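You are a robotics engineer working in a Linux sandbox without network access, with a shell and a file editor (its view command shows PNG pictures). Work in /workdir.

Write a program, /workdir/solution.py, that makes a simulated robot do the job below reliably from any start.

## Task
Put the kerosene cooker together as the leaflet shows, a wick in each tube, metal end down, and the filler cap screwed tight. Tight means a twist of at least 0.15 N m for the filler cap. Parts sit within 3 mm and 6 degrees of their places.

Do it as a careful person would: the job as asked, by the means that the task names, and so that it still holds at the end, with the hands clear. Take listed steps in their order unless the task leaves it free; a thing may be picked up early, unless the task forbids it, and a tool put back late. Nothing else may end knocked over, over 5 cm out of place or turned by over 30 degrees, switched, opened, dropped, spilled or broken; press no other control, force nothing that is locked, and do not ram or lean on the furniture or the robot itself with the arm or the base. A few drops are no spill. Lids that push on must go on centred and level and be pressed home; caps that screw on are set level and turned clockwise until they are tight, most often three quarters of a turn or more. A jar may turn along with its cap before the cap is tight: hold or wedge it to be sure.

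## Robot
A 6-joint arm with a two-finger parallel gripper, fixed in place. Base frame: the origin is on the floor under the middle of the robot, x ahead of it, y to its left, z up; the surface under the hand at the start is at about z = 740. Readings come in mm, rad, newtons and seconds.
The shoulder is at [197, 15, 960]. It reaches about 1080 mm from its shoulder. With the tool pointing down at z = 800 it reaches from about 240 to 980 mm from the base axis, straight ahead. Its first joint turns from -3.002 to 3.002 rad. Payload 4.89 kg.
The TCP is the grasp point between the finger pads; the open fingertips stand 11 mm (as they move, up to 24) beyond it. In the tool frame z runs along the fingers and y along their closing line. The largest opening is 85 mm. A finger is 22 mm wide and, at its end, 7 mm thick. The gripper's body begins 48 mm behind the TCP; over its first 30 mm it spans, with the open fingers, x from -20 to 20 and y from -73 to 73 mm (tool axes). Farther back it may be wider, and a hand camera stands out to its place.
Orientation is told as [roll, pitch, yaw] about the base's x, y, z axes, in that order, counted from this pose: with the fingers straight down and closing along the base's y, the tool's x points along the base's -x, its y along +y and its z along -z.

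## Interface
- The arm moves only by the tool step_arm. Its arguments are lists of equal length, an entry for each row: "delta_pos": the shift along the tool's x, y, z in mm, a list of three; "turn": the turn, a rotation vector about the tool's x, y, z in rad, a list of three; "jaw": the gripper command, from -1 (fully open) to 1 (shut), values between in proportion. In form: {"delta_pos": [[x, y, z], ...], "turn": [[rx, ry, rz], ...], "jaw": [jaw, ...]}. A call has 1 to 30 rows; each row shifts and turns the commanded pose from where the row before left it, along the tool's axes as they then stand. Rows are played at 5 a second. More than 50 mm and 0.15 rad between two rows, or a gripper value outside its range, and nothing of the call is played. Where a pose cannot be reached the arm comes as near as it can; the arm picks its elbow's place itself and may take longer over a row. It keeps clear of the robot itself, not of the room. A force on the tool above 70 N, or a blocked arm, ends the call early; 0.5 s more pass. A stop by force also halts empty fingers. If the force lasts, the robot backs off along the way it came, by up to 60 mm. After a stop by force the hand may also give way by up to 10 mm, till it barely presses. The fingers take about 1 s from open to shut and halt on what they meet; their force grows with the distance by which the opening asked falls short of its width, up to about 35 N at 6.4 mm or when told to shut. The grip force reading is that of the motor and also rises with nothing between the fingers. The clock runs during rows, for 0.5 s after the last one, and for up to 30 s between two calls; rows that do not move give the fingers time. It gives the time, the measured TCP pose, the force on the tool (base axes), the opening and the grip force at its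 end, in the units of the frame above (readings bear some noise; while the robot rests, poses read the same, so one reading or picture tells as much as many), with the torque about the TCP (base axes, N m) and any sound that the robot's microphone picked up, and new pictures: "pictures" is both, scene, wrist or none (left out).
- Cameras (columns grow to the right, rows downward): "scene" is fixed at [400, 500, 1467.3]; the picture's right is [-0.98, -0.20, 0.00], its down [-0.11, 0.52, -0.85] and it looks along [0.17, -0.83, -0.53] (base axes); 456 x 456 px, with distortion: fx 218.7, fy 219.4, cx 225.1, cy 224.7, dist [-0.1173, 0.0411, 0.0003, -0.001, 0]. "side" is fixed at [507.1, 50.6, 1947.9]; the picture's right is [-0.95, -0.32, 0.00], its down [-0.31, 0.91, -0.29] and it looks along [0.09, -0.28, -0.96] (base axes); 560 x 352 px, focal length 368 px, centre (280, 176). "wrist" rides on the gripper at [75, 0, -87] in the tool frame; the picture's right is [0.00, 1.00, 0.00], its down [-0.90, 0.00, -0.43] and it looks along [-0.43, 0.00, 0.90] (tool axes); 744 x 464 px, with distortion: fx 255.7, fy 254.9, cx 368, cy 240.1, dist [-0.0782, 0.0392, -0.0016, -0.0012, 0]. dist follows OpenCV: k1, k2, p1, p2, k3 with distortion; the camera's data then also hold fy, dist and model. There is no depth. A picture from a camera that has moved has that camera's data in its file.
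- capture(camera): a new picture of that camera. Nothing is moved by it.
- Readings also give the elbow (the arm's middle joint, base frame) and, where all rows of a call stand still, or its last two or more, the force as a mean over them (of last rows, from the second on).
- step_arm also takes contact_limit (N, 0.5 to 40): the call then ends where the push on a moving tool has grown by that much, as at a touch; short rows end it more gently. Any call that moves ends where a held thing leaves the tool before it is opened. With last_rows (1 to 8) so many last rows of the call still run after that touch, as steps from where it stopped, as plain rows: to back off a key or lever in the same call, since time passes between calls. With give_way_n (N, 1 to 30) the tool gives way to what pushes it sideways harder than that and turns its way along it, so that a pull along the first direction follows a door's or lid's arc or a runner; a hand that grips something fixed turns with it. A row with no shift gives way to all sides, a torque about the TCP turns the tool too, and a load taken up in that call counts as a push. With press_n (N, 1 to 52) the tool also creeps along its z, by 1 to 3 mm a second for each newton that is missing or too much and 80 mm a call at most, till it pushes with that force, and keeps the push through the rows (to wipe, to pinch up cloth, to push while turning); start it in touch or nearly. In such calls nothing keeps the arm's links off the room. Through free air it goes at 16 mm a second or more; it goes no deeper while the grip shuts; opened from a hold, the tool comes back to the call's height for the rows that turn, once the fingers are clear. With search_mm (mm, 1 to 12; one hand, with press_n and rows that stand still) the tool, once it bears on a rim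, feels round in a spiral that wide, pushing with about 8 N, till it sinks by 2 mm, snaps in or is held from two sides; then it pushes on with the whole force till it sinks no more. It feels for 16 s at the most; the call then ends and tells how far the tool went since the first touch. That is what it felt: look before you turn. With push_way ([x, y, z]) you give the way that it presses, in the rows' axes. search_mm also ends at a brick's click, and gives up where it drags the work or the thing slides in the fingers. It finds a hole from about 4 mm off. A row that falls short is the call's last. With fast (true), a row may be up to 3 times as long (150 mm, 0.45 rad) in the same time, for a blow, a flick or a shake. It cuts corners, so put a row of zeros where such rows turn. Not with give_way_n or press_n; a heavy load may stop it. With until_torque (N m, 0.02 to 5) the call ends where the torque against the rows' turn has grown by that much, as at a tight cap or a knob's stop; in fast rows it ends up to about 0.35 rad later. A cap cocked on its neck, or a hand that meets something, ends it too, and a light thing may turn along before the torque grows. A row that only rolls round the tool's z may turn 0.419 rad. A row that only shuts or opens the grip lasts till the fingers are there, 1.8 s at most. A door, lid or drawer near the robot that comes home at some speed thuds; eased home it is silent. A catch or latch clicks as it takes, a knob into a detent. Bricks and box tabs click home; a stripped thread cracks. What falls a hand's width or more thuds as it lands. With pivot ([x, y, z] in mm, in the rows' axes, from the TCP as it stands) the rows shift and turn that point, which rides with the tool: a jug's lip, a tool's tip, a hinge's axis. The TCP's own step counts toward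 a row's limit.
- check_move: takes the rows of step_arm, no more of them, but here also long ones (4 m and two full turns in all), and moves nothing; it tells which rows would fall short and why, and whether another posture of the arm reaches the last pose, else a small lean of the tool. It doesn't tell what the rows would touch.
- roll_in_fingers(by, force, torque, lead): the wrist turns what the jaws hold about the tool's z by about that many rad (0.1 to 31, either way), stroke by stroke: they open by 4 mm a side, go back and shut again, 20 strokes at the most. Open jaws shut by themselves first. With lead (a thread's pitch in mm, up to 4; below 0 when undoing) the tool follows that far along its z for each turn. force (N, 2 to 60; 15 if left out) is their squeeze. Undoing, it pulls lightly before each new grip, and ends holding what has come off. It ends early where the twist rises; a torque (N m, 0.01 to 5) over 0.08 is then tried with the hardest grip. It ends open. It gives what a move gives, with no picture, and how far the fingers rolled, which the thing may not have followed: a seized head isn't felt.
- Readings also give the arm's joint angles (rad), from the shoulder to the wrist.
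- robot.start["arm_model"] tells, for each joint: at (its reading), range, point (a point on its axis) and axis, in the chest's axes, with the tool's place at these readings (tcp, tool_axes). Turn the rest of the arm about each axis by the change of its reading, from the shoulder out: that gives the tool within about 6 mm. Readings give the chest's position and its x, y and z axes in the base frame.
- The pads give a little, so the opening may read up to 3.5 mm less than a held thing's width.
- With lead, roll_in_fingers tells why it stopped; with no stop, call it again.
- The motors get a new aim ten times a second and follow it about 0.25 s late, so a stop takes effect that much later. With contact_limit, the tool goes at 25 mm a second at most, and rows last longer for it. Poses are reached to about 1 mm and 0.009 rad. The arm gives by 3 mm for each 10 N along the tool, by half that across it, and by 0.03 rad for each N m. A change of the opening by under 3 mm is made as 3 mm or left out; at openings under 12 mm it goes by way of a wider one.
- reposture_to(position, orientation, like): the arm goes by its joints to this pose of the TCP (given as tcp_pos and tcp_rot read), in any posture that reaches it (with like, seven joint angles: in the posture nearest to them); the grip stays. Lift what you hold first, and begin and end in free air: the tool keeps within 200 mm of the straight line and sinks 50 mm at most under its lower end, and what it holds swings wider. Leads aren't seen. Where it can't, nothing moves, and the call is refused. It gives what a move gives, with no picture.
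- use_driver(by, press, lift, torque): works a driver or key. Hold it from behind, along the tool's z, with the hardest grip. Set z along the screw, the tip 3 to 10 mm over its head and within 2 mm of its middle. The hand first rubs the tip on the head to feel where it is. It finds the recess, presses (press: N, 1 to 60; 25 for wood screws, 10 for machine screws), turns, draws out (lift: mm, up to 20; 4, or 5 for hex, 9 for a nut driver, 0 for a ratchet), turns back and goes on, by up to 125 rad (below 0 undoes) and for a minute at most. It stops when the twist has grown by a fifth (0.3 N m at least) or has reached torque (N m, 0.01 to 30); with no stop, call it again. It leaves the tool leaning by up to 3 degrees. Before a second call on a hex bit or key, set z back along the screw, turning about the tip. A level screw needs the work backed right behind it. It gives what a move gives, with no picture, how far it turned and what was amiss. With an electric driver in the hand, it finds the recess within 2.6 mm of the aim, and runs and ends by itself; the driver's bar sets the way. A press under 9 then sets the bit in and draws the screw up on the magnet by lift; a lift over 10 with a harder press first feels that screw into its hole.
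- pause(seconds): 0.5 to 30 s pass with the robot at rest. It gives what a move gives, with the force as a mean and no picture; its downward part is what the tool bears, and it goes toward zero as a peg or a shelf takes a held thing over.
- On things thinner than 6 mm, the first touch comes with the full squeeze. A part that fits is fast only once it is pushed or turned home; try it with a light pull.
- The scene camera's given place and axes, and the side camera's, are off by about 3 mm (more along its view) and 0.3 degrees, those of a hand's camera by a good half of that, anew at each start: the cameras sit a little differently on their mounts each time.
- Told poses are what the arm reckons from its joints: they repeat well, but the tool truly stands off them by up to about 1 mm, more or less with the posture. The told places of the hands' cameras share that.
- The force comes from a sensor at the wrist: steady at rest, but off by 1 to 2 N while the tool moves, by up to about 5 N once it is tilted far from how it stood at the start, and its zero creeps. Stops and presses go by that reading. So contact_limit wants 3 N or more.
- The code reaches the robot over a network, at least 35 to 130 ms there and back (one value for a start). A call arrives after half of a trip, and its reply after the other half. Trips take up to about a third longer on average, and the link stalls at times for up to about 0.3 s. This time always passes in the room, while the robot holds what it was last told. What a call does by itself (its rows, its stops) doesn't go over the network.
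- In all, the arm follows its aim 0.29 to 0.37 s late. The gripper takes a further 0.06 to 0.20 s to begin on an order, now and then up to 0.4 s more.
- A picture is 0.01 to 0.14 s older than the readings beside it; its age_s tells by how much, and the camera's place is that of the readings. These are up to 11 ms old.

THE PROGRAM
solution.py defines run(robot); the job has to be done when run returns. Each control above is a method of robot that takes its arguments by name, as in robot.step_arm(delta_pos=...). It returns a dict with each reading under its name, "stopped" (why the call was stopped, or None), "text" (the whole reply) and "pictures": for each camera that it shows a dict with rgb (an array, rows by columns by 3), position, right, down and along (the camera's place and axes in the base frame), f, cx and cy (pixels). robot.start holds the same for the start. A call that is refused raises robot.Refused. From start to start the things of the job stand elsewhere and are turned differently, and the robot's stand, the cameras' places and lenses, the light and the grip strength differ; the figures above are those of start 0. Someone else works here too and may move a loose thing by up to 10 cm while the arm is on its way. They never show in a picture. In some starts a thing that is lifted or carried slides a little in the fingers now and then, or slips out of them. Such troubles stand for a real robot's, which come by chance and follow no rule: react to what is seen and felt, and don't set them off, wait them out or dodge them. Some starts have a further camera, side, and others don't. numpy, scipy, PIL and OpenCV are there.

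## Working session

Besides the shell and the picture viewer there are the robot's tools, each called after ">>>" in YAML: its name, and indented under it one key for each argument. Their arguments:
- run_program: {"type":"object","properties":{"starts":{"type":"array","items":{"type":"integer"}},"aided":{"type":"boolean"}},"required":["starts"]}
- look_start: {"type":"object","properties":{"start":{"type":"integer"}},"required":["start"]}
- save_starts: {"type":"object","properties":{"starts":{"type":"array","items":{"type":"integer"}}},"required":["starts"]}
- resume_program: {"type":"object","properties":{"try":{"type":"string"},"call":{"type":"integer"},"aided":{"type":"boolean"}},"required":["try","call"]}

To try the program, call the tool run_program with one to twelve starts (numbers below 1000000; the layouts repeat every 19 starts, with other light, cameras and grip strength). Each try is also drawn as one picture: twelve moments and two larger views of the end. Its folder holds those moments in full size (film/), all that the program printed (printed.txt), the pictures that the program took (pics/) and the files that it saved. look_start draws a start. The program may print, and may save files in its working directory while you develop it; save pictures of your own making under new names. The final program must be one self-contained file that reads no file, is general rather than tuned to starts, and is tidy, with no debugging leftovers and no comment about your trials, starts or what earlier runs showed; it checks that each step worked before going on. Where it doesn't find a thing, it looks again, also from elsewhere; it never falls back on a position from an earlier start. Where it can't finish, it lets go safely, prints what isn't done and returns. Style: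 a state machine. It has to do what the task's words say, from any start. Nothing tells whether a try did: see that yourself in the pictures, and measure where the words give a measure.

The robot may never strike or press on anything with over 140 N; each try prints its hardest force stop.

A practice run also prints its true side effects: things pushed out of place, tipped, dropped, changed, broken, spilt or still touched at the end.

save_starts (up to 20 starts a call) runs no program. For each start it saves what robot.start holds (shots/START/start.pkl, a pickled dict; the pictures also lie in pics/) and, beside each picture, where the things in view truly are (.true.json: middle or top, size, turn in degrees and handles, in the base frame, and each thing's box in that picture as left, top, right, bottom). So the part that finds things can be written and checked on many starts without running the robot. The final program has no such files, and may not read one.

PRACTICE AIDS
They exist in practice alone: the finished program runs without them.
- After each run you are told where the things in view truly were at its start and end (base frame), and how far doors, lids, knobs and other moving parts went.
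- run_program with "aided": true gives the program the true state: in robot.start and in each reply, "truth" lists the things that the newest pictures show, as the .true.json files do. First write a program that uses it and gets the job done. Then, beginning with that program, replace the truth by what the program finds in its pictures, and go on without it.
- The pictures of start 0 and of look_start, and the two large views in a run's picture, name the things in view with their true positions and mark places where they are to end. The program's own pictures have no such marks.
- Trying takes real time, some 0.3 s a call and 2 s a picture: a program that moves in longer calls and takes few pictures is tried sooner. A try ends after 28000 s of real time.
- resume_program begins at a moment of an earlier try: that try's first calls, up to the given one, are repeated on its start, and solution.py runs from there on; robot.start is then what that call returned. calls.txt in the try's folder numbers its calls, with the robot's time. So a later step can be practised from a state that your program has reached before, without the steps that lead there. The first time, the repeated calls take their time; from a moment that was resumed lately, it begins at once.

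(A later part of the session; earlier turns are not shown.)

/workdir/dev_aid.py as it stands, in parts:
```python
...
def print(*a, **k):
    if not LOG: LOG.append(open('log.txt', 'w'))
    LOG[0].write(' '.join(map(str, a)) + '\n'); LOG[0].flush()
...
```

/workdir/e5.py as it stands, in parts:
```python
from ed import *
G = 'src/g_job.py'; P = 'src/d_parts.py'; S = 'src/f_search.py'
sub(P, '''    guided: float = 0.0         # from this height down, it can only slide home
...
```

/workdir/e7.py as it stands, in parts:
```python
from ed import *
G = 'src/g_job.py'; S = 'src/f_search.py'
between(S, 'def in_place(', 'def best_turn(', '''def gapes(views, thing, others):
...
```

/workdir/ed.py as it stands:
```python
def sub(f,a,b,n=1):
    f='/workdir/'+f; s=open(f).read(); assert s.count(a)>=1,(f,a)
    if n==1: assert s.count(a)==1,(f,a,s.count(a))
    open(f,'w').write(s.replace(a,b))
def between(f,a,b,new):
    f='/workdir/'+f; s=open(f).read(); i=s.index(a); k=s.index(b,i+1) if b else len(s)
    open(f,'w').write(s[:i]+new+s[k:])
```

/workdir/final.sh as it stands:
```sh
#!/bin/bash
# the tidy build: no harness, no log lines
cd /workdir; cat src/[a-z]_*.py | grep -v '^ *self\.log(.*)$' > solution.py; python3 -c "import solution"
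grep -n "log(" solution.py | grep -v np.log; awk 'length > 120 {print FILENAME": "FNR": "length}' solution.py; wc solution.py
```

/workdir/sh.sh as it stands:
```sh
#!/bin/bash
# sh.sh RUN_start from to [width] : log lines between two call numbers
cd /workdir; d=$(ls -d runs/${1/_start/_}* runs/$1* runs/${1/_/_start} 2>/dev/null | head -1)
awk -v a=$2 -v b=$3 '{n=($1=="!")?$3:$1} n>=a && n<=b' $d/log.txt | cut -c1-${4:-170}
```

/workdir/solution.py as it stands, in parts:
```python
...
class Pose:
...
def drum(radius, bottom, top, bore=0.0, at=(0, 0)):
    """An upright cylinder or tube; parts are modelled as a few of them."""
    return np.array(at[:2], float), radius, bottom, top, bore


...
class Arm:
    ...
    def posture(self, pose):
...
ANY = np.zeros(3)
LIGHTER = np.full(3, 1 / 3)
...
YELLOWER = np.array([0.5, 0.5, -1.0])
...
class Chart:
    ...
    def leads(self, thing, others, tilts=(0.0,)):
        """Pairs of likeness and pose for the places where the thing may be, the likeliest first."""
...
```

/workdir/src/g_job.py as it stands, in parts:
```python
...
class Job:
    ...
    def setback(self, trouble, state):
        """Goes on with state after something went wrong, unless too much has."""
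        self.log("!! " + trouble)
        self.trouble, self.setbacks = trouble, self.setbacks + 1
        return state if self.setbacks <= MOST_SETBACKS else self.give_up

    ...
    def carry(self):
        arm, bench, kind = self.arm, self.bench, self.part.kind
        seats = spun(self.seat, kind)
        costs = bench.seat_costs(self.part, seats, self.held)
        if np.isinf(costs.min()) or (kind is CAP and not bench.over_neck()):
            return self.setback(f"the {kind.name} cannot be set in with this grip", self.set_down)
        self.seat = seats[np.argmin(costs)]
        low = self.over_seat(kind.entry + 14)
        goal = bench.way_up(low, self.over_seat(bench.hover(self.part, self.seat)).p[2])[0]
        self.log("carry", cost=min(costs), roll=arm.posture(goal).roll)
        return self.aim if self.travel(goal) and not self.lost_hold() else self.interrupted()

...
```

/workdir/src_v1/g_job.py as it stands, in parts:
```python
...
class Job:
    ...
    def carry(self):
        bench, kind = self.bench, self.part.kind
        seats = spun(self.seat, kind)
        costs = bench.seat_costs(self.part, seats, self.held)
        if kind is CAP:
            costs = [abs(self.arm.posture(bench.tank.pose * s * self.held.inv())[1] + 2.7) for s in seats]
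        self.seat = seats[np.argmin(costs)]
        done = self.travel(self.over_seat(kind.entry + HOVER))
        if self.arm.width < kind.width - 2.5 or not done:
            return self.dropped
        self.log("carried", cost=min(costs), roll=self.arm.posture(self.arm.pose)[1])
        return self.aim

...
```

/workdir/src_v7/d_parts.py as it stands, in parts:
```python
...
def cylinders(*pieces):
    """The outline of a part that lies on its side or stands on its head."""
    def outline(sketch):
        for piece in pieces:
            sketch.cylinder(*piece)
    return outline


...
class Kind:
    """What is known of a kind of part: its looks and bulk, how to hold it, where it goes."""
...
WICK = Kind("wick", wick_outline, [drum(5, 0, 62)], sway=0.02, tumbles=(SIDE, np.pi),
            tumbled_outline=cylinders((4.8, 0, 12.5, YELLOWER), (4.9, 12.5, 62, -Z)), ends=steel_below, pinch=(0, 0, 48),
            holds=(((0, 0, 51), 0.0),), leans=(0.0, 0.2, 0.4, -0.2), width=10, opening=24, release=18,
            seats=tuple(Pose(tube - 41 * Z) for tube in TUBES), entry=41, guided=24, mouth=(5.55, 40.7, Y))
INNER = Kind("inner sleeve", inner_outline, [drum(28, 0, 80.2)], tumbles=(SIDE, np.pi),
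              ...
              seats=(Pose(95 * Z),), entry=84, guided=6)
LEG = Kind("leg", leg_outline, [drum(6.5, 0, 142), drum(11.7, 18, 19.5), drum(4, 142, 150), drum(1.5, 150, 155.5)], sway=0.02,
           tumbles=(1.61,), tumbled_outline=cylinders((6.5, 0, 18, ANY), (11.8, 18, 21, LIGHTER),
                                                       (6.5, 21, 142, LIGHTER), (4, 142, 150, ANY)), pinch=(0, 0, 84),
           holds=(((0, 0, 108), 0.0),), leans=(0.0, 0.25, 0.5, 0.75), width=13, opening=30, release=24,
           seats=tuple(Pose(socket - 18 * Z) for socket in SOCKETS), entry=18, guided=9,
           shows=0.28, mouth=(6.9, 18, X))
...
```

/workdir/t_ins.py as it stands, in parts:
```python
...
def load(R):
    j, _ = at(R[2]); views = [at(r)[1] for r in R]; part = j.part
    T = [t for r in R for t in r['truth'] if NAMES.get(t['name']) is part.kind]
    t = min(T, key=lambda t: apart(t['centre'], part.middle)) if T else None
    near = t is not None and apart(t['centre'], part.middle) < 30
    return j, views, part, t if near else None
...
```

```bash
cd /workdir && python3 - <<'EOF'
from ed import *
sub('src/d_parts.py', '''            tumbled_outline=cylinders((4.8, 0, 12.5, YELLOWER), (4.9, 12.5, 62, -Z)), ends=steel_below, pinch=(0, 0, 48),
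            holds=''', '''            tumbled_outline=cylinders((4.8, 0, 12.5, YELLOWER), (4.9, 12.5, 62, -Z)),
            ends=steel_below, pinch=(0, 0, 48),
            holds=''')
between('src/d_parts.py', 'LEG = Kind(', '           holds=(((0, 0, 108)', '''LEG = Kind("leg", leg_outline, [drum(6.5, 0, 142), drum(11.7, 18, 19.5), drum(4, 142, 150), drum(1.5, 150, 155.5)],
           sway=0.02, tumbles=(1.61,), pinch=(0, 0, 84),
           tumbled_outline=cylinders((6.5, 0, 18, ANY), (11.8, 18, 21, LIGHTER), (6.5, 21, 142, LIGHTER),
                                     (4, 142, 150, ANY)),
''')
sub('src/g_job.py', '''        arm, bench, kind = self.arm, self.bench, self.part.kind
        seats = spun''', '''        bench, kind = self.bench, self.part.kind
        seats = spun''')
sub('src/g_job.py', 'roll=arm.posture(goal).roll', 'roll=self.arm.posture(goal).roll')
EOF
./final.sh; grep -n "#" solution.py | cut -c1-150
```

```text
 1848 10638 88976 solution.py
14:# ---------------------------------------------------------------- geometry
138:# ---------------------------------------------------------------- arm and hand
145:# The distance from shoulder to wrist, the angles of the first and last joint, points on the wrist.
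299:# ---------------------------------------------------------------- fitting outlines to pictures
301:# How the colour changes across an edge, going outward; ANY takes a change of any kind.
523:# ---------------------------------------------------------------- the parts
672:    turns: int = ROUND          # the turns about its axis in which it looks the same
673:    likeness: float = 0.16      # the least evidence on which a search takes something for it
674:    sway: float = 0.0           # how far it may lean where it stands
675:    tumbles: tuple = ()         # the tilts at which it can come to rest after a fall
677:    ends: object = None         # tells its ends apart, where its outline hardly does
678:    pinch: tuple = ()           # where it is held to be stood up again
679:    holds: tuple = ()           # (place of the fingertips, yaw of the tool) in its frame
680:    leans: tuple = (0.0,)       # leans of the tool with which it may be held
681:    width: float = 0.0          # between the fingers
682:    opening: float = 0.0        # to take it
683:    release: float = 0.0        # to let it go
684:    seats: tuple = ()           # its places in the tank's frame
685:    entry: float = 0.0          # from this height over its seat on, it may touch something
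686:    guided: float = 0.0         # from this height down, it can only slide home
687:    shows: float = 0.45         # the least quality of a fit to it in its seat
688:    mouth: tuple = ()           # radius, height and tint of the hole's rim that it then covers
859:# ---------------------------------------------------------------- the bench and moves over it
862:STANDOFF = 45.0     # from this far off, a leaning hand goes for a fallen part along its fingers
863:AWKWARD = 100.0     # the cost of a grip from which the wrist may brush a leg
882:        self.ground = None      # the outline of where things stood: there the table is sure to be
1096:# ---------------------------------------------------------------- searching the table
1291:# ---------------------------------------------------------------- the job
1298:# How a part may have slid in the fingers (tool axes): across them, or along them within three spans.
1313:        self.mount = Pose()             # the camera's true place in the frame of its told one
1314:        self.views, self.sweeps = [], 0     # of the table as it was at first
1316:        self.part = self.seat = None    # the part in hand or next, and its place on the tank
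1317:        self.grip = self.held = None    # the tool in the part's frame; the part in the tool's
1318:        self.rest = None                # where the part can be set down
1319:        self.turning = False            # whether the grip is one to stand a fallen part up
1322:        self.pull = None                # the way to draw the wanted thing nearer
1334:    # -- moving and looking
1411:    # -- taking stock
1471:    # -- taking a part
1532:            # So little of it stands over the table that the fingertips have to touch that first.
1554:    # -- setting it in
1582:        # On a wick, a slide along the fingers only shows by touch.
1649:                # It stands on the mouth of its hole, which tells how far it has slid along the fingers.
1727:    # -- when something is amiss
```

```bash
cd /workdir && python3 - <<'EOF'
from ed import *
sub('src/g_job.py', "self.views, self.sweeps = [], 0     # of the table as it was at first", "self.views, self.sweeps = [], 0  # of the table as it was at first")
sub('src/g_job.py', "self.mount = Pose()             # the", "self.mount = Pose()              # the")
sub('src/g_job.py', "self.seat = None    # the part", "self.seat = None     # the part")
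sub('src/g_job.py', "self.held = None    # the tool", "self.held = None     # the tool")
sub('src/g_job.py', "self.rest = None                # where", "self.rest = None                 # where")
sub('src/g_job.py', "self.turning = False            # whether", "self.turning = False             # whether")
sub('src/g_job.py', "self.pull = None                # the way", "self.pull = None                 # the way")
EOF
./final.sh && rm -rf src_v8 && cp -r src src_v8 && md5sum solution.py
```

```text
 1848 10638 88979 solution.py
189a48ceb5ff9bfb79343fe5e4042006  solution.py
```

>>> run_program:
  starts: [200,201,202,203,204,205,206,207]

```text
start 200: the program ran to its end; ended at 824 s after 378 calls; force stops 0; side effects: none; picture: runs/029_start200/film.png
truly, at the start (base frame, mm): stove tank middle [767.0, -389.0, 791.0], turned -129.0 degrees; stove wick middle [805.0, -44.0, 777.0], turned -139.0 degrees; stove wick middle [702.0, -133.0, 777.0], turned -139.0 degrees; stove wick middle [677.0, -155.0, 777.0], turned -139.0 degrees; inner burner sleeve middle [637.0, -551.0, 782.0], turned -125.0 degrees; outer burner sleeve middle [438.0, -462.0, 780.0], turned -11.0 degrees; heat shield middle [324.0, -574.0, 785.0], turned -42.0 degrees; stove leg middle [899.0, 70.0, 828.0], turned -129.0 degrees; stove leg middle [870.0, 35.0, 828.0], turned -129.0 degrees; stove leg middle [842.0, 0.0, 828.0], turned -129.0 degrees; top ring middle [998.0, -126.0, 749.0], turned -44.0 degrees; pot grate middle [517.0, -684.0, 754.0], turned -102.0 degrees; fuel strainer middle [560.0, -420.0, 754.0], turned -138.0 degrees; filler cap middle [659.0, -224.0, 748.0], turned 70.0 degrees; wick holder middle [741.0, -100.0, 753.0], turned -139.0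 degrees; leg holder middle [870.0, 35.0, 754.0], turned -39.0 degrees
truly, at the end (base frame, mm): stove tank middle [767.0, -389.0, 791.0], turned -129.0 degrees; stove wick middle [731.0, -384.0, 826.0], turned 71.0 degrees; stove wick middle [755.0, -355.0, 826.0], turned 161.0 degrees; stove wick middle [745.0, -417.0, 826.0], turned 161.0 degrees; inner burner sleeve middle [766.0, -389.0, 877.0], turned -115.0 degrees; outer burner sleeve middle [766.0, -389.0, 875.0], turned 8.0 degrees; heat shield middle [767.0, -389.0, 880.0], turned -1.0 degrees; stove leg middle [673.0, -424.0, 875.0], turned -120.0 degrees; stove leg middle [782.0, -290.0, 875.0], turned 121.0 degrees; stove leg middle [844.0, -451.0, 875.0], turned 171.0 degrees; top ring middle [766.0, -389.0, 949.0], turned -129.0 degrees; pot grate middle [766.0, -389.0, 951.0], turned 6.0 degrees; fuel strainer middle [691.0, -327.0, 828.0], turned -152.0 degrees; filler cap middle [691.0, -327.0, 839.0], turned 76.0 degrees; leaflet middle [1096.0, -531.0, 873.0], turned -134.0 degrees; wick holder middle [741.0, -100.0, 753.0], turned -139.0 degrees
The cooker is put together and its filler cap is tight.

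start 201: the program ran to its end; ended at 874 s after 401 calls; force stops 0; side effects: none; picture: runs/029_start201/film.png
truly, at the start (base frame, mm): stove tank middle [733.0, -176.0, 791.0], turned 124.0 degrees; inner burner sleeve middle [684.0, -451.0, 782.0], turned -157.0 degrees; outer burner sleeve middle [434.0, -274.0, 780.0], turned -7.0 degrees; heat shield middle [334.0, -455.0, 785.0], turned -163.0 degrees; stove leg middle [925.0, 276.0, 828.0], turned -134.0 degrees; stove leg middle [893.0, 244.0, 828.0], turned -134.0 degrees; stove leg middle [862.0, 212.0, 828.0], turned -134.0 degrees; top ring middle [965.0, 31.0, 749.0], turned -66.0 degrees; pot grate middle [551.0, -588.0, 754.0], turned 11.0 degrees; fuel strainer middle [509.0, -150.0, 754.0], turned -47.0 degrees; filler cap middle [517.0, -393.0, 748.0], turned -84.0 degrees
truly, at the end (base frame, mm): stove tank middle [733.0, -175.0, 791.0], turned 124.0 degrees; stove wick middle [697.0, -179.0, 826.0], turned 124.0 degrees; stove wick middle [712.0, -146.0, 826.0], turned 174.0 degrees; stove wick middle [718.0, -208.0, 826.0], turned 174.0 degrees; inner burner sleeve middle [734.0, -175.0, 877.0], turned -132.0 degrees; outer burner sleeve middle [734.0, -175.0, 875.0], turned 28.0 degrees; heat shield middle [734.0, -175.0, 880.0], turned -119.0 degrees; stove leg middle [651.0, -232.0, 875.0], turned -126.0 degrees; stove leg middle [725.0, -76.0, 875.0], turned 135.0 degrees; stove leg middle [823.0, -219.0, 875.0], turned 144.0 degrees; top ring middle [734.0, -175.0, 949.0], turned -116.0 degrees; pot grate middle [733.0, -176.0, 951.0], turned 80.0 degrees; fuel strainer middle [814.0, -121.0, 828.0], turned -25.0 degrees; filler cap middle [814.0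, -120.0, 839.0], turned -35.0 degrees; leaflet middle [1031.0, -310.0, 873.0], turned -140.0 degrees; wick holder middle [742.0, 108.0, 753.0], turned -136.0 degrees
The cooker is put together and its filler cap is tight.

start 202: the program ran to its end; ended at 935 s after 412 calls; force stops 0; side effects: none; picture: runs/029_start202/film.png
truly, at the start (base frame, mm): stove tank middle [753.0, -292.0, 791.0], turned 137.0 degrees; stove wick middle [755.0, -5.0, 777.0], turned -130.0 degrees; stove wick middle [734.0, -31.0, 777.0], turned -130.0 degrees; stove wick middle [712.0, -57.0, 777.0], turned -130.0 degrees; stove wick middle [690.0, -83.0, 777.0], turned -130.0 degrees; stove wick middle [668.0, -109.0, 777.0], turned -130.0 degrees; stove wick middle [646.0, -135.0, 777.0], turned -130.0 degrees; inner burner sleeve middle [704.0, -512.0, 782.0], turned -163.0 degrees; outer burner sleeve middle [561.0, -407.0, 780.0], turned -137.0 degrees; heat shield middle [373.0, -459.0, 785.0], turned 97.0 degrees; stove leg middle [975.0, 210.0, 828.0], turned -138.0 degrees; stove leg middle [941.0, 179.0, 828.0], turned -138.0 degrees; stove leg middle [908.0, 149.0, 828.0], turned -138.0 degrees; top ring middle [970.0, -60.0, 749.0], turned -131.0 degrees; pot grate middle [498.0, -655.0, 754.0], turned -61.0 degrees; fuel strainer middle [579.0, -201.0, 754.0], turned -133.0 degrees
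truly, at the end (base frame, mm): stove tank middle [753.0, -292.0, 791.0], turned 137.0 degrees; stove wick middle [727.0, -268.0, 826.0], turned -73.0 degrees; stove wick middle [718.0, -303.0, 826.0], turned 137.0 degrees; stove wick middle [744.0, -328.0, 826.0], turned -174.0 degrees; inner burner sleeve middle [752.0, -293.0, 877.0], turned -147.0 degrees; outer burner sleeve middle [752.0, -293.0, 875.0], turned -117.0 degrees; heat shield middle [752.0, -293.0, 880.0], turned 136.0 degrees; stove leg middle [724.0, -196.0, 875.0], turned 166.0 degrees; stove leg middle [684.0, -365.0, 875.0], turned -130.0 degrees; stove leg middle [850.0, -315.0, 875.0], turned 157.0 degrees; top ring middle [753.0, -292.0, 949.0], turned -104.0 degrees; pot grate middle [752.0, -292.0, 951.0], turned 2.0 degrees; fuel strainer middle [820.0, -221.0, 828.0], turned -116.0 degrees; filler cap middle [820.0, -221.0, 839.0], turned -68.0 degrees; wick holder middle [701.0, -70.0, 753.0], turned -130.0 degrees; leaflet middle [1146.0, -354.0, 873.0], turned -135.0 degrees
The cooker is put together and its filler cap is tight.

start 203: the program ran to its end; ended at 882 s after 407 calls; force stops 0; side effects: none; picture: runs/029_start203/film.png
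truly, at the start (base frame, mm): stove tank middle [804.0, -292.0, 791.0], turned -130.0 degrees; stove wick middle [857.0, 32.0, 777.0], turned -134.0 degrees; stove wick middle [833.0, 8.0, 777.0], turned -134.0 degrees; stove wick middle [809.0, -16.0, 777.0], turned -134.0 degrees; stove wick middle [785.0, -41.0, 777.0], turned -134.0 degrees; stove wick middle [762.0, -65.0, 777.0], turned -134.0 degrees; stove wick middle [738.0, -89.0, 777.0], turned -134.0 degrees; inner burner sleeve middle [834.0, -580.0, 782.0], turned 98.0 degrees; outer burner sleeve middle [543.0, -392.0, 780.0], turned -120.0 degrees; heat shield middle [412.0, -525.0, 785.0], turned -135.0 degrees; stove leg middle [1018.0, 127.0, 828.0], turned -137.0 degrees; stove leg middle [985.0, 97.0, 828.0], turned -137.0 degrees; stove leg middle [952.0, 67.0, 828.0], turned -137.0 degrees; top ring middle [1050.0, -112.0, 749.0], turned -54.0 degrees; pot grate middle [665.0, -687.0, 754.0], turned -102.0 degrees; fuel strainer middle [705.0, -136.0, 754.0], turned -119.0 degrees
truly, at the end (base frame, mm): stove tank middle [803.0, -291.0, 791.0], turned -130.0 degrees; stove wick middle [791.0, -258.0, 826.0], turned 160.0 degrees; stove wick middle [816.0, -325.0, 826.0], turned -113.0 degrees; inner burner sleeve middle [804.0, -291.0, 877.0], turned 113.0 degrees; outer burner sleeve middle [803.0, -292.0, 875.0], turned -99.0 degrees; heat shield middle [804.0, -291.0, 880.0], turned -106.0 degrees; stove leg middle [709.0, -325.0, 875.0], turned -140.0 degrees; stove leg middle [820.0, -193.0, 875.0], turned 130.0 degrees; stove leg middle [880.0, -355.0, 875.0], turned 171.0 degrees; top ring middle [803.0, -291.0, 949.0], turned -10.0 degrees; pot grate middle [803.0, -292.0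, 951.0], turned 5.0 degrees; fuel strainer middle [728.0, -229.0, 828.0], turned -52.0 degrees; filler cap middle [728.0, -229.0, 839.0], turned 16.0 degrees; wick holder middle [797.0, -29.0, 753.0], turned -134.0 degrees
The cooker is put together and its filler cap is tight.

start 204: the program ran to its end; ended at 836 s after 396 calls; force stops 0; side effects: none; picture: runs/029_start204/film.png
truly, at the start (base frame, mm): stove tank middle [694.0, -201.0, 791.0], turned -133.0 degrees; stove wick middle [774.0, 147.0, 777.0], turned -138.0 degrees; stove wick middle [749.0, 124.0, 777.0], turned -138.0 degrees; stove wick middle [724.0, 102.0, 777.0], turned -138.0 degrees; stove wick middle [699.0, 79.0, 777.0], turned -138.0 degrees; stove wick middle [673.0, 56.0, 777.0], turned -138.0 degrees; stove wick middle [648.0, 33.0, 777.0], turned -138.0 degrees; inner burner sleeve middle [553.0, -389.0, 782.0], turned 44.0 degrees; outer burner sleeve middle [454.0, -342.0, 780.0], turned -141.0 degrees; heat shield middle [354.0, -464.0, 785.0], turned -146.0 degrees; stove leg middle [881.0, 251.0, 828.0], turned -139.0 degrees; stove leg middle [847.0, 221.0, 828.0], turned -139.0 degrees; stove leg middle [813.0, 192.0, 828.0], turned -139.0 degrees; top ring middle [946.0, 26.0, 749.0], turned -118.0 degrees; pot grate middle [672.0, -571.0, 754.0], turned -1.0 degrees; fuel strainer middle [577.0, -75.0, 754.0], turned 125.0 degrees
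truly, at the end (base frame, mm): stove tank middle [694.0, -201.0, 791.0], turned -133.0 degrees; stove wick middle [659.0, -193.0, 826.0], turned 66.0 degrees; stove wick middle [684.0, -167.0, 826.0], turned -179.0 degrees; stove wick middle [669.0, -228.0, 826.0], turned 167.0 degrees; inner burner sleeve middle [694.0, -202.0, 877.0], turned 61.0 degrees; outer burner sleeve middle [694.0, -201.0, 875.0], turned -113.0 degrees; heat shield middle [693.0, -202.0, 880.0], turned -99.0 degrees; stove leg middle [598.0, -230.0, 875.0], turned -143.0 degrees; stove leg middle [717.0, -104.0, 875.0], turned 117.0 degrees; stove leg middle [767.0, -270.0, 875.0], turned -179.0 degrees; top ring middle [694.0, -202.0, 949.0], turned -134.0 degrees; pot grate middle [694.0, -202.0, 951.0], turned 92.0 degrees; fuel strainer middle [622.0, -134.0, 828.0], turned 135.0 degrees; filler cap middle [622.0, -134.0, 839.0], turned -127.0 degrees; wick holder middle [711.0, 90.0, 753.0], turned -138.0 degrees
The cooker is put together and its filler cap is tight.

start 205: the program ran to its end; ended at 806 s after 390 calls; force stops 0; side effects: none; picture: runs/029_start205/film.png
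truly, at the start (base frame, mm): stove tank middle [728.0, -233.0, 791.0], turned -135.0 degrees; stove wick middle [784.0, 99.0, 777.0], turned -140.0 degrees; stove wick middle [758.0, 77.0, 777.0], turned -140.0 degrees; stove wick middle [732.0, 55.0, 777.0], turned -140.0 degrees; stove wick middle [707.0, 33.0, 777.0], turned -140.0 degrees; stove wick middle [681.0, 11.0, 777.0], turned -140.0 degrees; stove wick middle [655.0, -11.0, 777.0], turned -140.0 degrees; inner burner sleeve middle [528.0, -326.0, 782.0], turned 130.0 degrees; outer burner sleeve middle [402.0, -280.0, 780.0], turned -106.0 degrees; heat shield middle [450.0, -530.0, 785.0], turned -106.0 degrees; stove leg middle [890.0, 220.0, 828.0], turned -136.0 degrees; stove leg middle [858.0, 189.0, 828.0], turned -136.0 degrees; stove leg middle [826.0, 157.0, 828.0], turned -136.0 degrees; top ring middle [940.0, -21.0, 749.0], turned -115.0 degrees; pot grate middle [693.0, -606.0, 754.0], turned -85.0 degrees; fuel strainer middle [526.0, -143.0, 754.0], turned -37.0 degrees
truly, at the end (base frame, mm): stove tank middle [728.0, -233.0, 791.0], turned -135.0 degrees; stove wick middle [719.0, -198.0, 826.0], turned 155.0 degrees; stove wick middle [703.0, -259.0, 826.0], turned 155.0 degrees; inner burner sleeve middle [728.0, -234.0, 877.0], turned 145.0 degrees; outer burner sleeve middle [728.0, -234.0, 875.0], turned -81.0 degrees; heat shield middle [728.0, -233.0, 880.0], turned -73.0 degrees; stove leg middle [631.0, -258.0, 875.0], turned -146.0 degrees; stove leg middle [754.0, -137.0, 875.0], turned 115.0 degrees; stove leg middle [799.0, -303.0, 875.0], turned -175.0 degrees; top ring middle [728.0, -232.0, 949.0], turned -135.0 degrees; pot grate middle [728.0, -233.0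, 952.0], turned 0.0 degrees; fuel strainer middle [658.0, -164.0, 828.0], turned -35.0 degrees; filler cap middle [659.0, -164.0, 839.0], turned -20.0 degrees; wick holder middle [720.0, 44.0, 753.0], turned -140.0 degrees; leaflet middle [1129.0, -265.0, 873.0], turned -129.0 degrees
The cooker is put together and its filler cap is tight.

start 206: the program ran to its end; ended at 962 s after 412 calls; force stops 0; side effects: none; picture: runs/029_start206/film.png
truly, at the start (base frame, mm): stove tank middle [836.0, -297.0, 791.0], turned 124.0 degrees; stove wick middle [774.0, -95.0, 777.0], turned -137.0 degrees; stove wick middle [749.0, -118.0, 777.0], turned -137.0 degrees; stove wick middle [724.0, -141.0, 777.0], turned -137.0 degrees; stove wick middle [699.0, -164.0, 777.0], turned -137.0 degrees; inner burner sleeve middle [681.0, -551.0, 782.0], turned 111.0 degrees; outer burner sleeve middle [509.0, -387.0, 780.0], turned 30.0 degrees; heat shield middle [407.0, -552.0, 785.0], turned -126.0 degrees; stove leg middle [959.0, 125.0, 828.0], turned -126.0 degrees; stove leg middle [933.0, 88.0, 828.0], turned -126.0 degrees; stove leg middle [907.0, 52.0, 828.0], turned -126.0 degrees; top ring middle [1076.0, -50.0, 749.0], turned -48.0 degrees; pot grate middle [613.0, -738.0, 754.0], turned 11.0 degrees; fuel strainer middle [640.0, -407.0, 754.0], turned 47.0 degrees; filler cap middle [572.0, -256.0, 748.0], turned -170.0 degrees
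truly, at the end (base frame, mm): stove tank middle [836.0, -297.0, 791.0], turned 124.0 degrees; stove wick middle [820.0, -329.0, 826.0], turned 150.0 degrees; stove wick middle [852.0, -265.0, 826.0], turned 124.0 degrees; inner burner sleeve middle [835.0, -297.0, 877.0], turned 150.0 degrees; outer burner sleeve middle [835.0, -298.0, 875.0], turned 52.0 degrees; heat shield middle [836.0, -297.0, 880.0], turned -92.0 degrees; stove leg middle [753.0, -353.0, 875.0], turned -122.0 degrees; stove leg middle [829.0, -197.0, 875.0], turned 134.0 degrees; stove leg middle [926.0, -341.0, 875.0], turned -176.0 degrees; top ring middle [836.0, -297.0, 949.0], turned 4.0 degrees; pot grate middle [835.0, -296.0, 951.0], turned 78.0 degrees; fuel strainer middle [917.0, -243.0, 828.0], turned 74.0 degrees; filler cap middle [917.0, -242.0, 839.0], turned -141.0 degrees; wick holder middle [762.0, -106.0, 753.0], turned -137.0 degrees
The cooker is put together and its filler cap is tight.

start 207: the program ran to its end; ended at 817 s after 376 calls; force stops 0; side effects: none; picture: runs/029_start207/film.png
truly, at the start (base frame, mm): stove tank middle [622.0, -260.0, 791.0], turned -132.0 degrees; stove wick middle [700.0, 56.0, 777.0], turned -134.0 degrees; stove wick middle [677.0, 32.0, 777.0], turned -134.0 degrees; stove wick middle [653.0, 8.0, 777.0], turned -134.0 degrees; stove wick middle [629.0, -17.0, 777.0], turned -134.0 degrees; stove wick middle [605.0, -41.0, 777.0], turned -134.0 degrees; stove wick middle [582.0, -65.0, 777.0], turned -134.0 degrees; inner burner sleeve middle [511.0, -440.0, 782.0], turned -142.0 degrees; outer burner sleeve middle [377.0, -401.0, 780.0], turned 4.0 degrees; heat shield middle [294.0,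 -546.0, 785.0], turned -128.0 degrees; stove leg middle [784.0, 177.0, 828.0], turned -133.0 degrees; stove leg middle [753.0, 144.0, 828.0], turned -133.0 degrees; stove leg middle [723.0, 112.0, 828.0], turned -133.0 degrees; top ring middle [850.0, -59.0, 749.0], turned -124.0 degrees; pot grate middle [556.0, -637.0, 754.0], turned 152.0 degrees; fuel strainer middle [515.0, -55.0, 754.0], turned 52.0 degrees
truly, at the end (base frame, mm): stove tank middle [621.0, -261.0, 791.0], turned -132.0 degrees; stove wick middle [587.0, -252.0, 826.0], turned 59.0 degrees; stove wick middle [611.0, -227.0, 826.0], turned 158.0 degrees; stove wick middle [597.0, -287.0, 826.0], turned 153.0 degrees; inner burner sleeve middle [621.0, -261.0, 877.0], turned -113.0 degrees; outer burner sleeve middle [621.0, -261.0, 875.0], turned 33.0 degrees; heat shield middle [621.0, -261.0, 880.0], turned -90.0 degrees; stove leg middle [526.0, -291.0, 875.0], turned -143.0 degrees; stove leg middle [643.0, -162.0, 875.0], turned 117.0 degrees; stove leg middle [695.0, -328.0, 875.0], turned -172.0 degrees; top ring middle [622.0, -261.0, 949.0], turned -132.0 degrees; pot grate middle [621.0, -261.0, 951.0], turned -177.0 degrees; filler cap middle [549.0, -195.0, 839.0], turned -60.0 degrees; wick holder middle [641.0, -4.0, 753.0], turned -134.0 degrees; leaflet middle [1016.0, -334.0, 873.0], turned -150.0 degrees
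The cooker is put together and its filler cap is tight.
```

```bash
cd /workdir && ls runs/029_start200 runs/029_start200/film | head -30; ls runs/029_start200/pics | wc -l; ls runs/029_start200/pics | head -8; cat runs/029_start200/pics/$(ls runs/029_start200/pics | grep json | sed -n 12p) | head -c 600; sed -n '60,70p' runs/029_start200/calls.txt
```

```text
runs/029_start200:
calls.txt
film
film.png
pics
printed.txt
solution.py

runs/029_start200/film:
00_0s.png
01_25s.png
02_81s.png
03_108s.png
04_143s.png
05_231s.png
06_274s.png
07_346s.png
08_434s.png
09_539s.png
10_667s.png
11_824s.png
196
000_scene.json
000_scene.png
000_side.json
000_side.png
000_wrist.json
000_wrist.png
004_wrist.json
004_wrist.png
{"position": [717.5, -448.7, 1097.3], "right": [-0.7839, 0.6208, -0.001], "down": [0.5602, 0.7081, 0.4301], "along": [0.2677, 0.3365, -0.9028], "f": 255.7, "cx": 368.0, "cy": 240.1, "fy": 254.9, "dist": [-0.0782, 0.0392, -0.0016, -0.0012, 0], "model": "radial", "age_s": 0.038}60 143.4 s capture
61 145.2 s step_arm
62 146.4 s step_arm
63 146.5 s capture
64 147.9 s step_arm
65 150.1 s step_arm
66 150.2 s capture
67 151.9 s step_arm
68 153.4 s step_arm
69 153.5 s capture
70 159.2 s step_arm
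```

View /workdir/runs/029_start202/film.png

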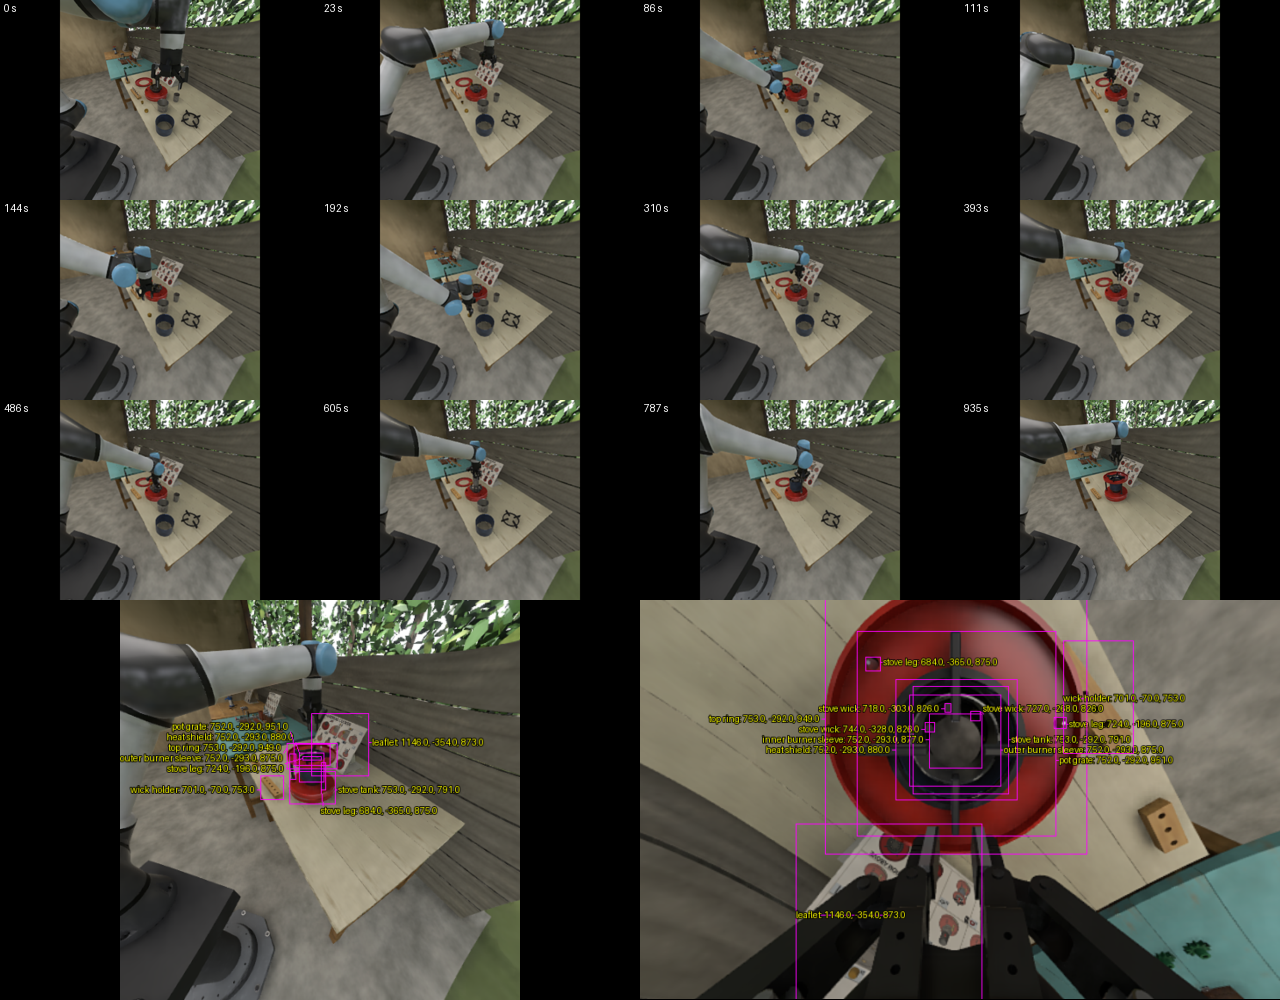

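```bash
cd /workdir && cat > t_six.py <<'EOF'
# for each unaided try: the program's own picture right after the sixth wick went in
import sys, glob, json, cv2, numpy as np
ims = []
for d in sorted(p for k in sys.argv[1:] for p in glob.glob(f'/workdir/runs/{k}_*')):
    roll = max(int(l.split()[0]) for l in open(d + '/calls.txt') if 'roll_in' in l)
    P = []
    for f in sorted(glob.glob(d + '/pics/*_wrist.json'), key=lambda f: int(f.split('/')[-1].split('_')[0])):
        j = json.load(open(f)); down, along = np.array(j['down']), np.array(j['along'])
        x, z = -0.9 * down - 0.43 * along, -0.43 * down + 0.9 * along
        P.append((int(f.split('/')[-1].split('_')[0]), f[:-4] + 'png', np.array(j['position']) - 75 * x + 87 * z))
    tank = P[-1][2][:2]
    low = [p for p in P if p[0] > roll + 4 and np.linalg.norm(p[2][:2] - tank) < 95]
    # a wick's check is taken at about z 900; the sleeves' are higher
    k = next(i for i, p in enumerate(low) if p[2][2] > 925 and i >= 18)
    while low[k - 1][0] > low[k][0] - 5: k -= 1
    im = cv2.imread(low[k - 1][1])[20:340, 180:560]
    im = (255 * (im / 255) ** 0.8).astype(np.uint8)
    cv2.putText(im, d.split('/')[-1] + ' #%d' % low[k - 1][0], (4, 14), 0, 0.5, (0, 255, 0))
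    ims.append(im)
while len(ims) % 4: ims.append(ims[0] * 0)
cv2.imwrite('/tmp/a.png', np.vstack([np.hstack(ims[i:i + 4]) for i in range(0, len(ims), 4)]))
EOF
python3 t_six.py 029
```

```text
(no output)
```

View /tmp/a.png

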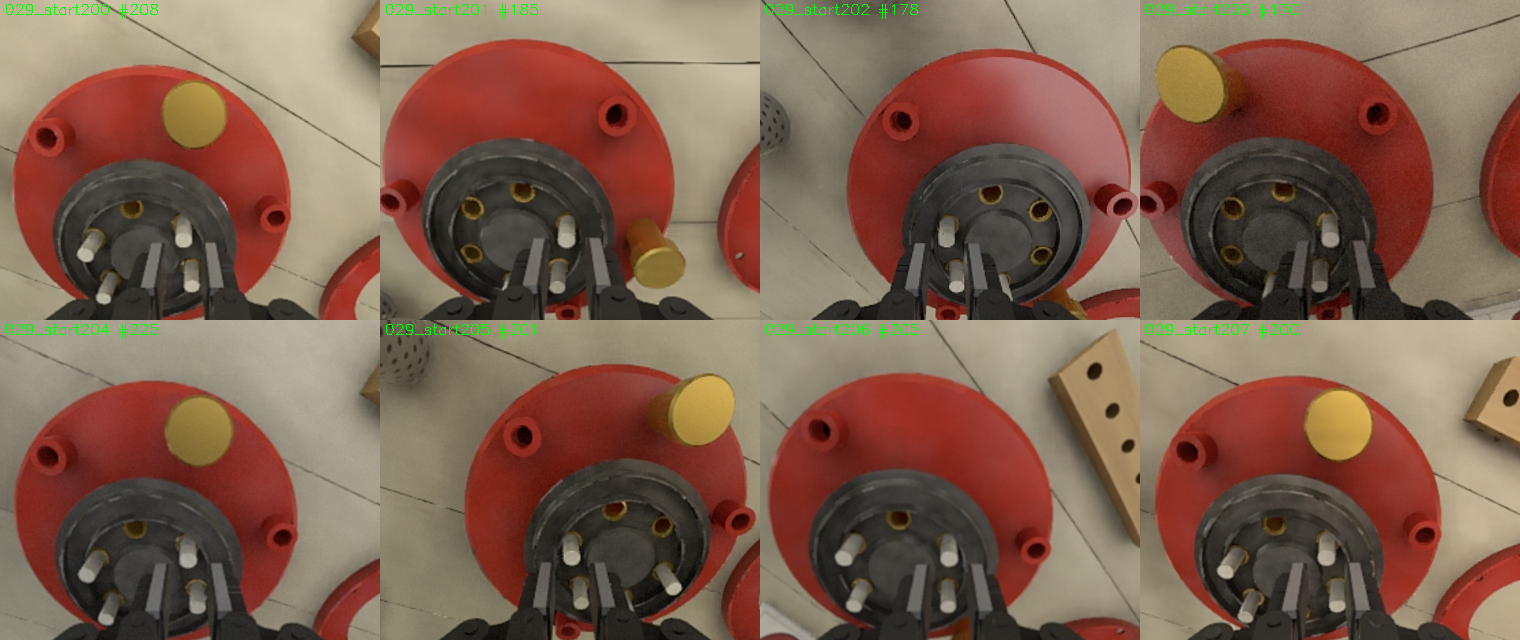

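```bash
cd /workdir && python3 - <<'EOF'
from ed import *
between('t_six.py', "    low = [p for p in P", "    im = cv2.imread", '''    low = [p for p in P if p[0] > roll + 4]
    k = next(i for i, p in enumerate(low) if i >= 18 and np.linalg.norm(p[2][:2] - tank) > 130 and p[2][1] < tank[1] and p[2][2] < 960)
''')
sub('t_six.py', '[20:340, 180:560]', '[90:410, 180:560]')
EOF
python3 t_six.py 029
```

```text
(no output)
```

View /tmp/a.png

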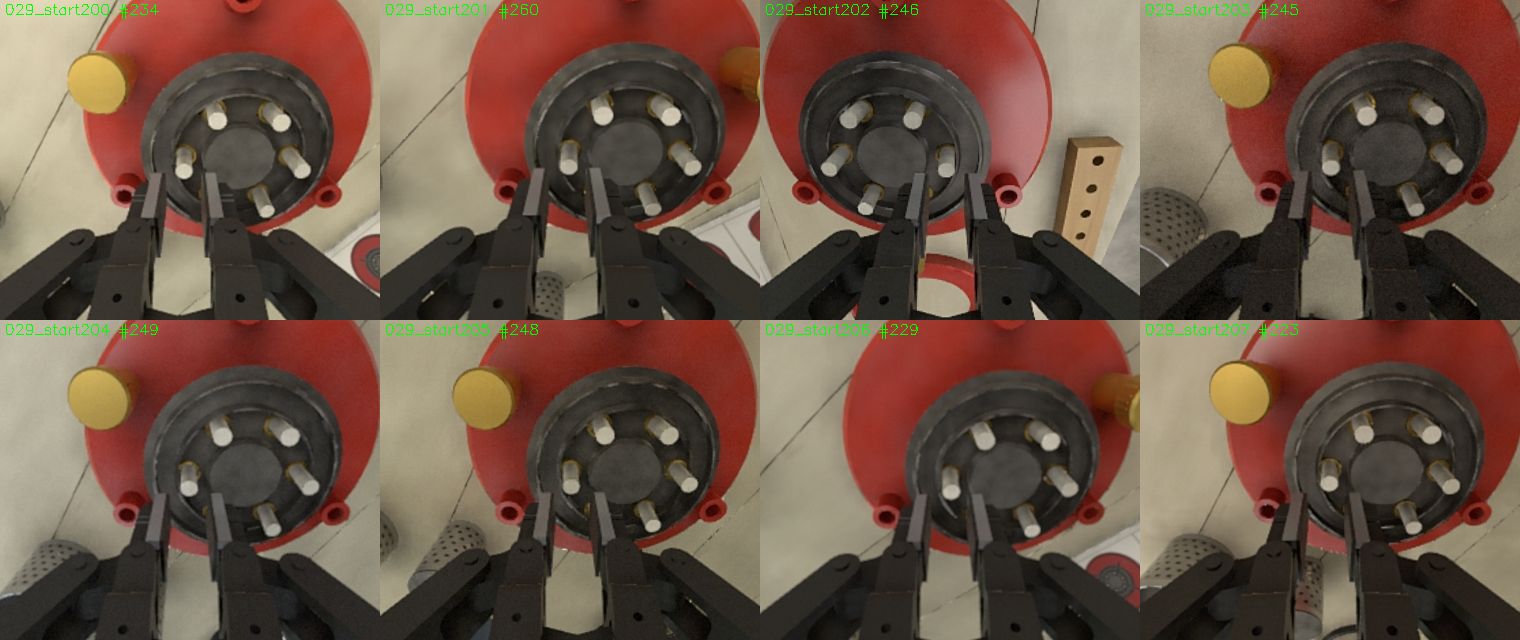

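```bash
cd /workdir && python3 - <<'EOF'
from ed import *
sub('src/g_job.py', '''        """Goes on with state after something went wrong, unless too much has."""
''', '''        """Reports what went wrong and goes on with state, unless too much has."""
        print(f"Setback: {trouble}.")
''')
EOF
./final.sh && rm -rf src_v9 && cp -r src src_v9 && md5sum solution.py
```

```text
 1849 10641 89018 solution.py
9c5b42996f49627ffa953a83872ca91e  solution.py
```

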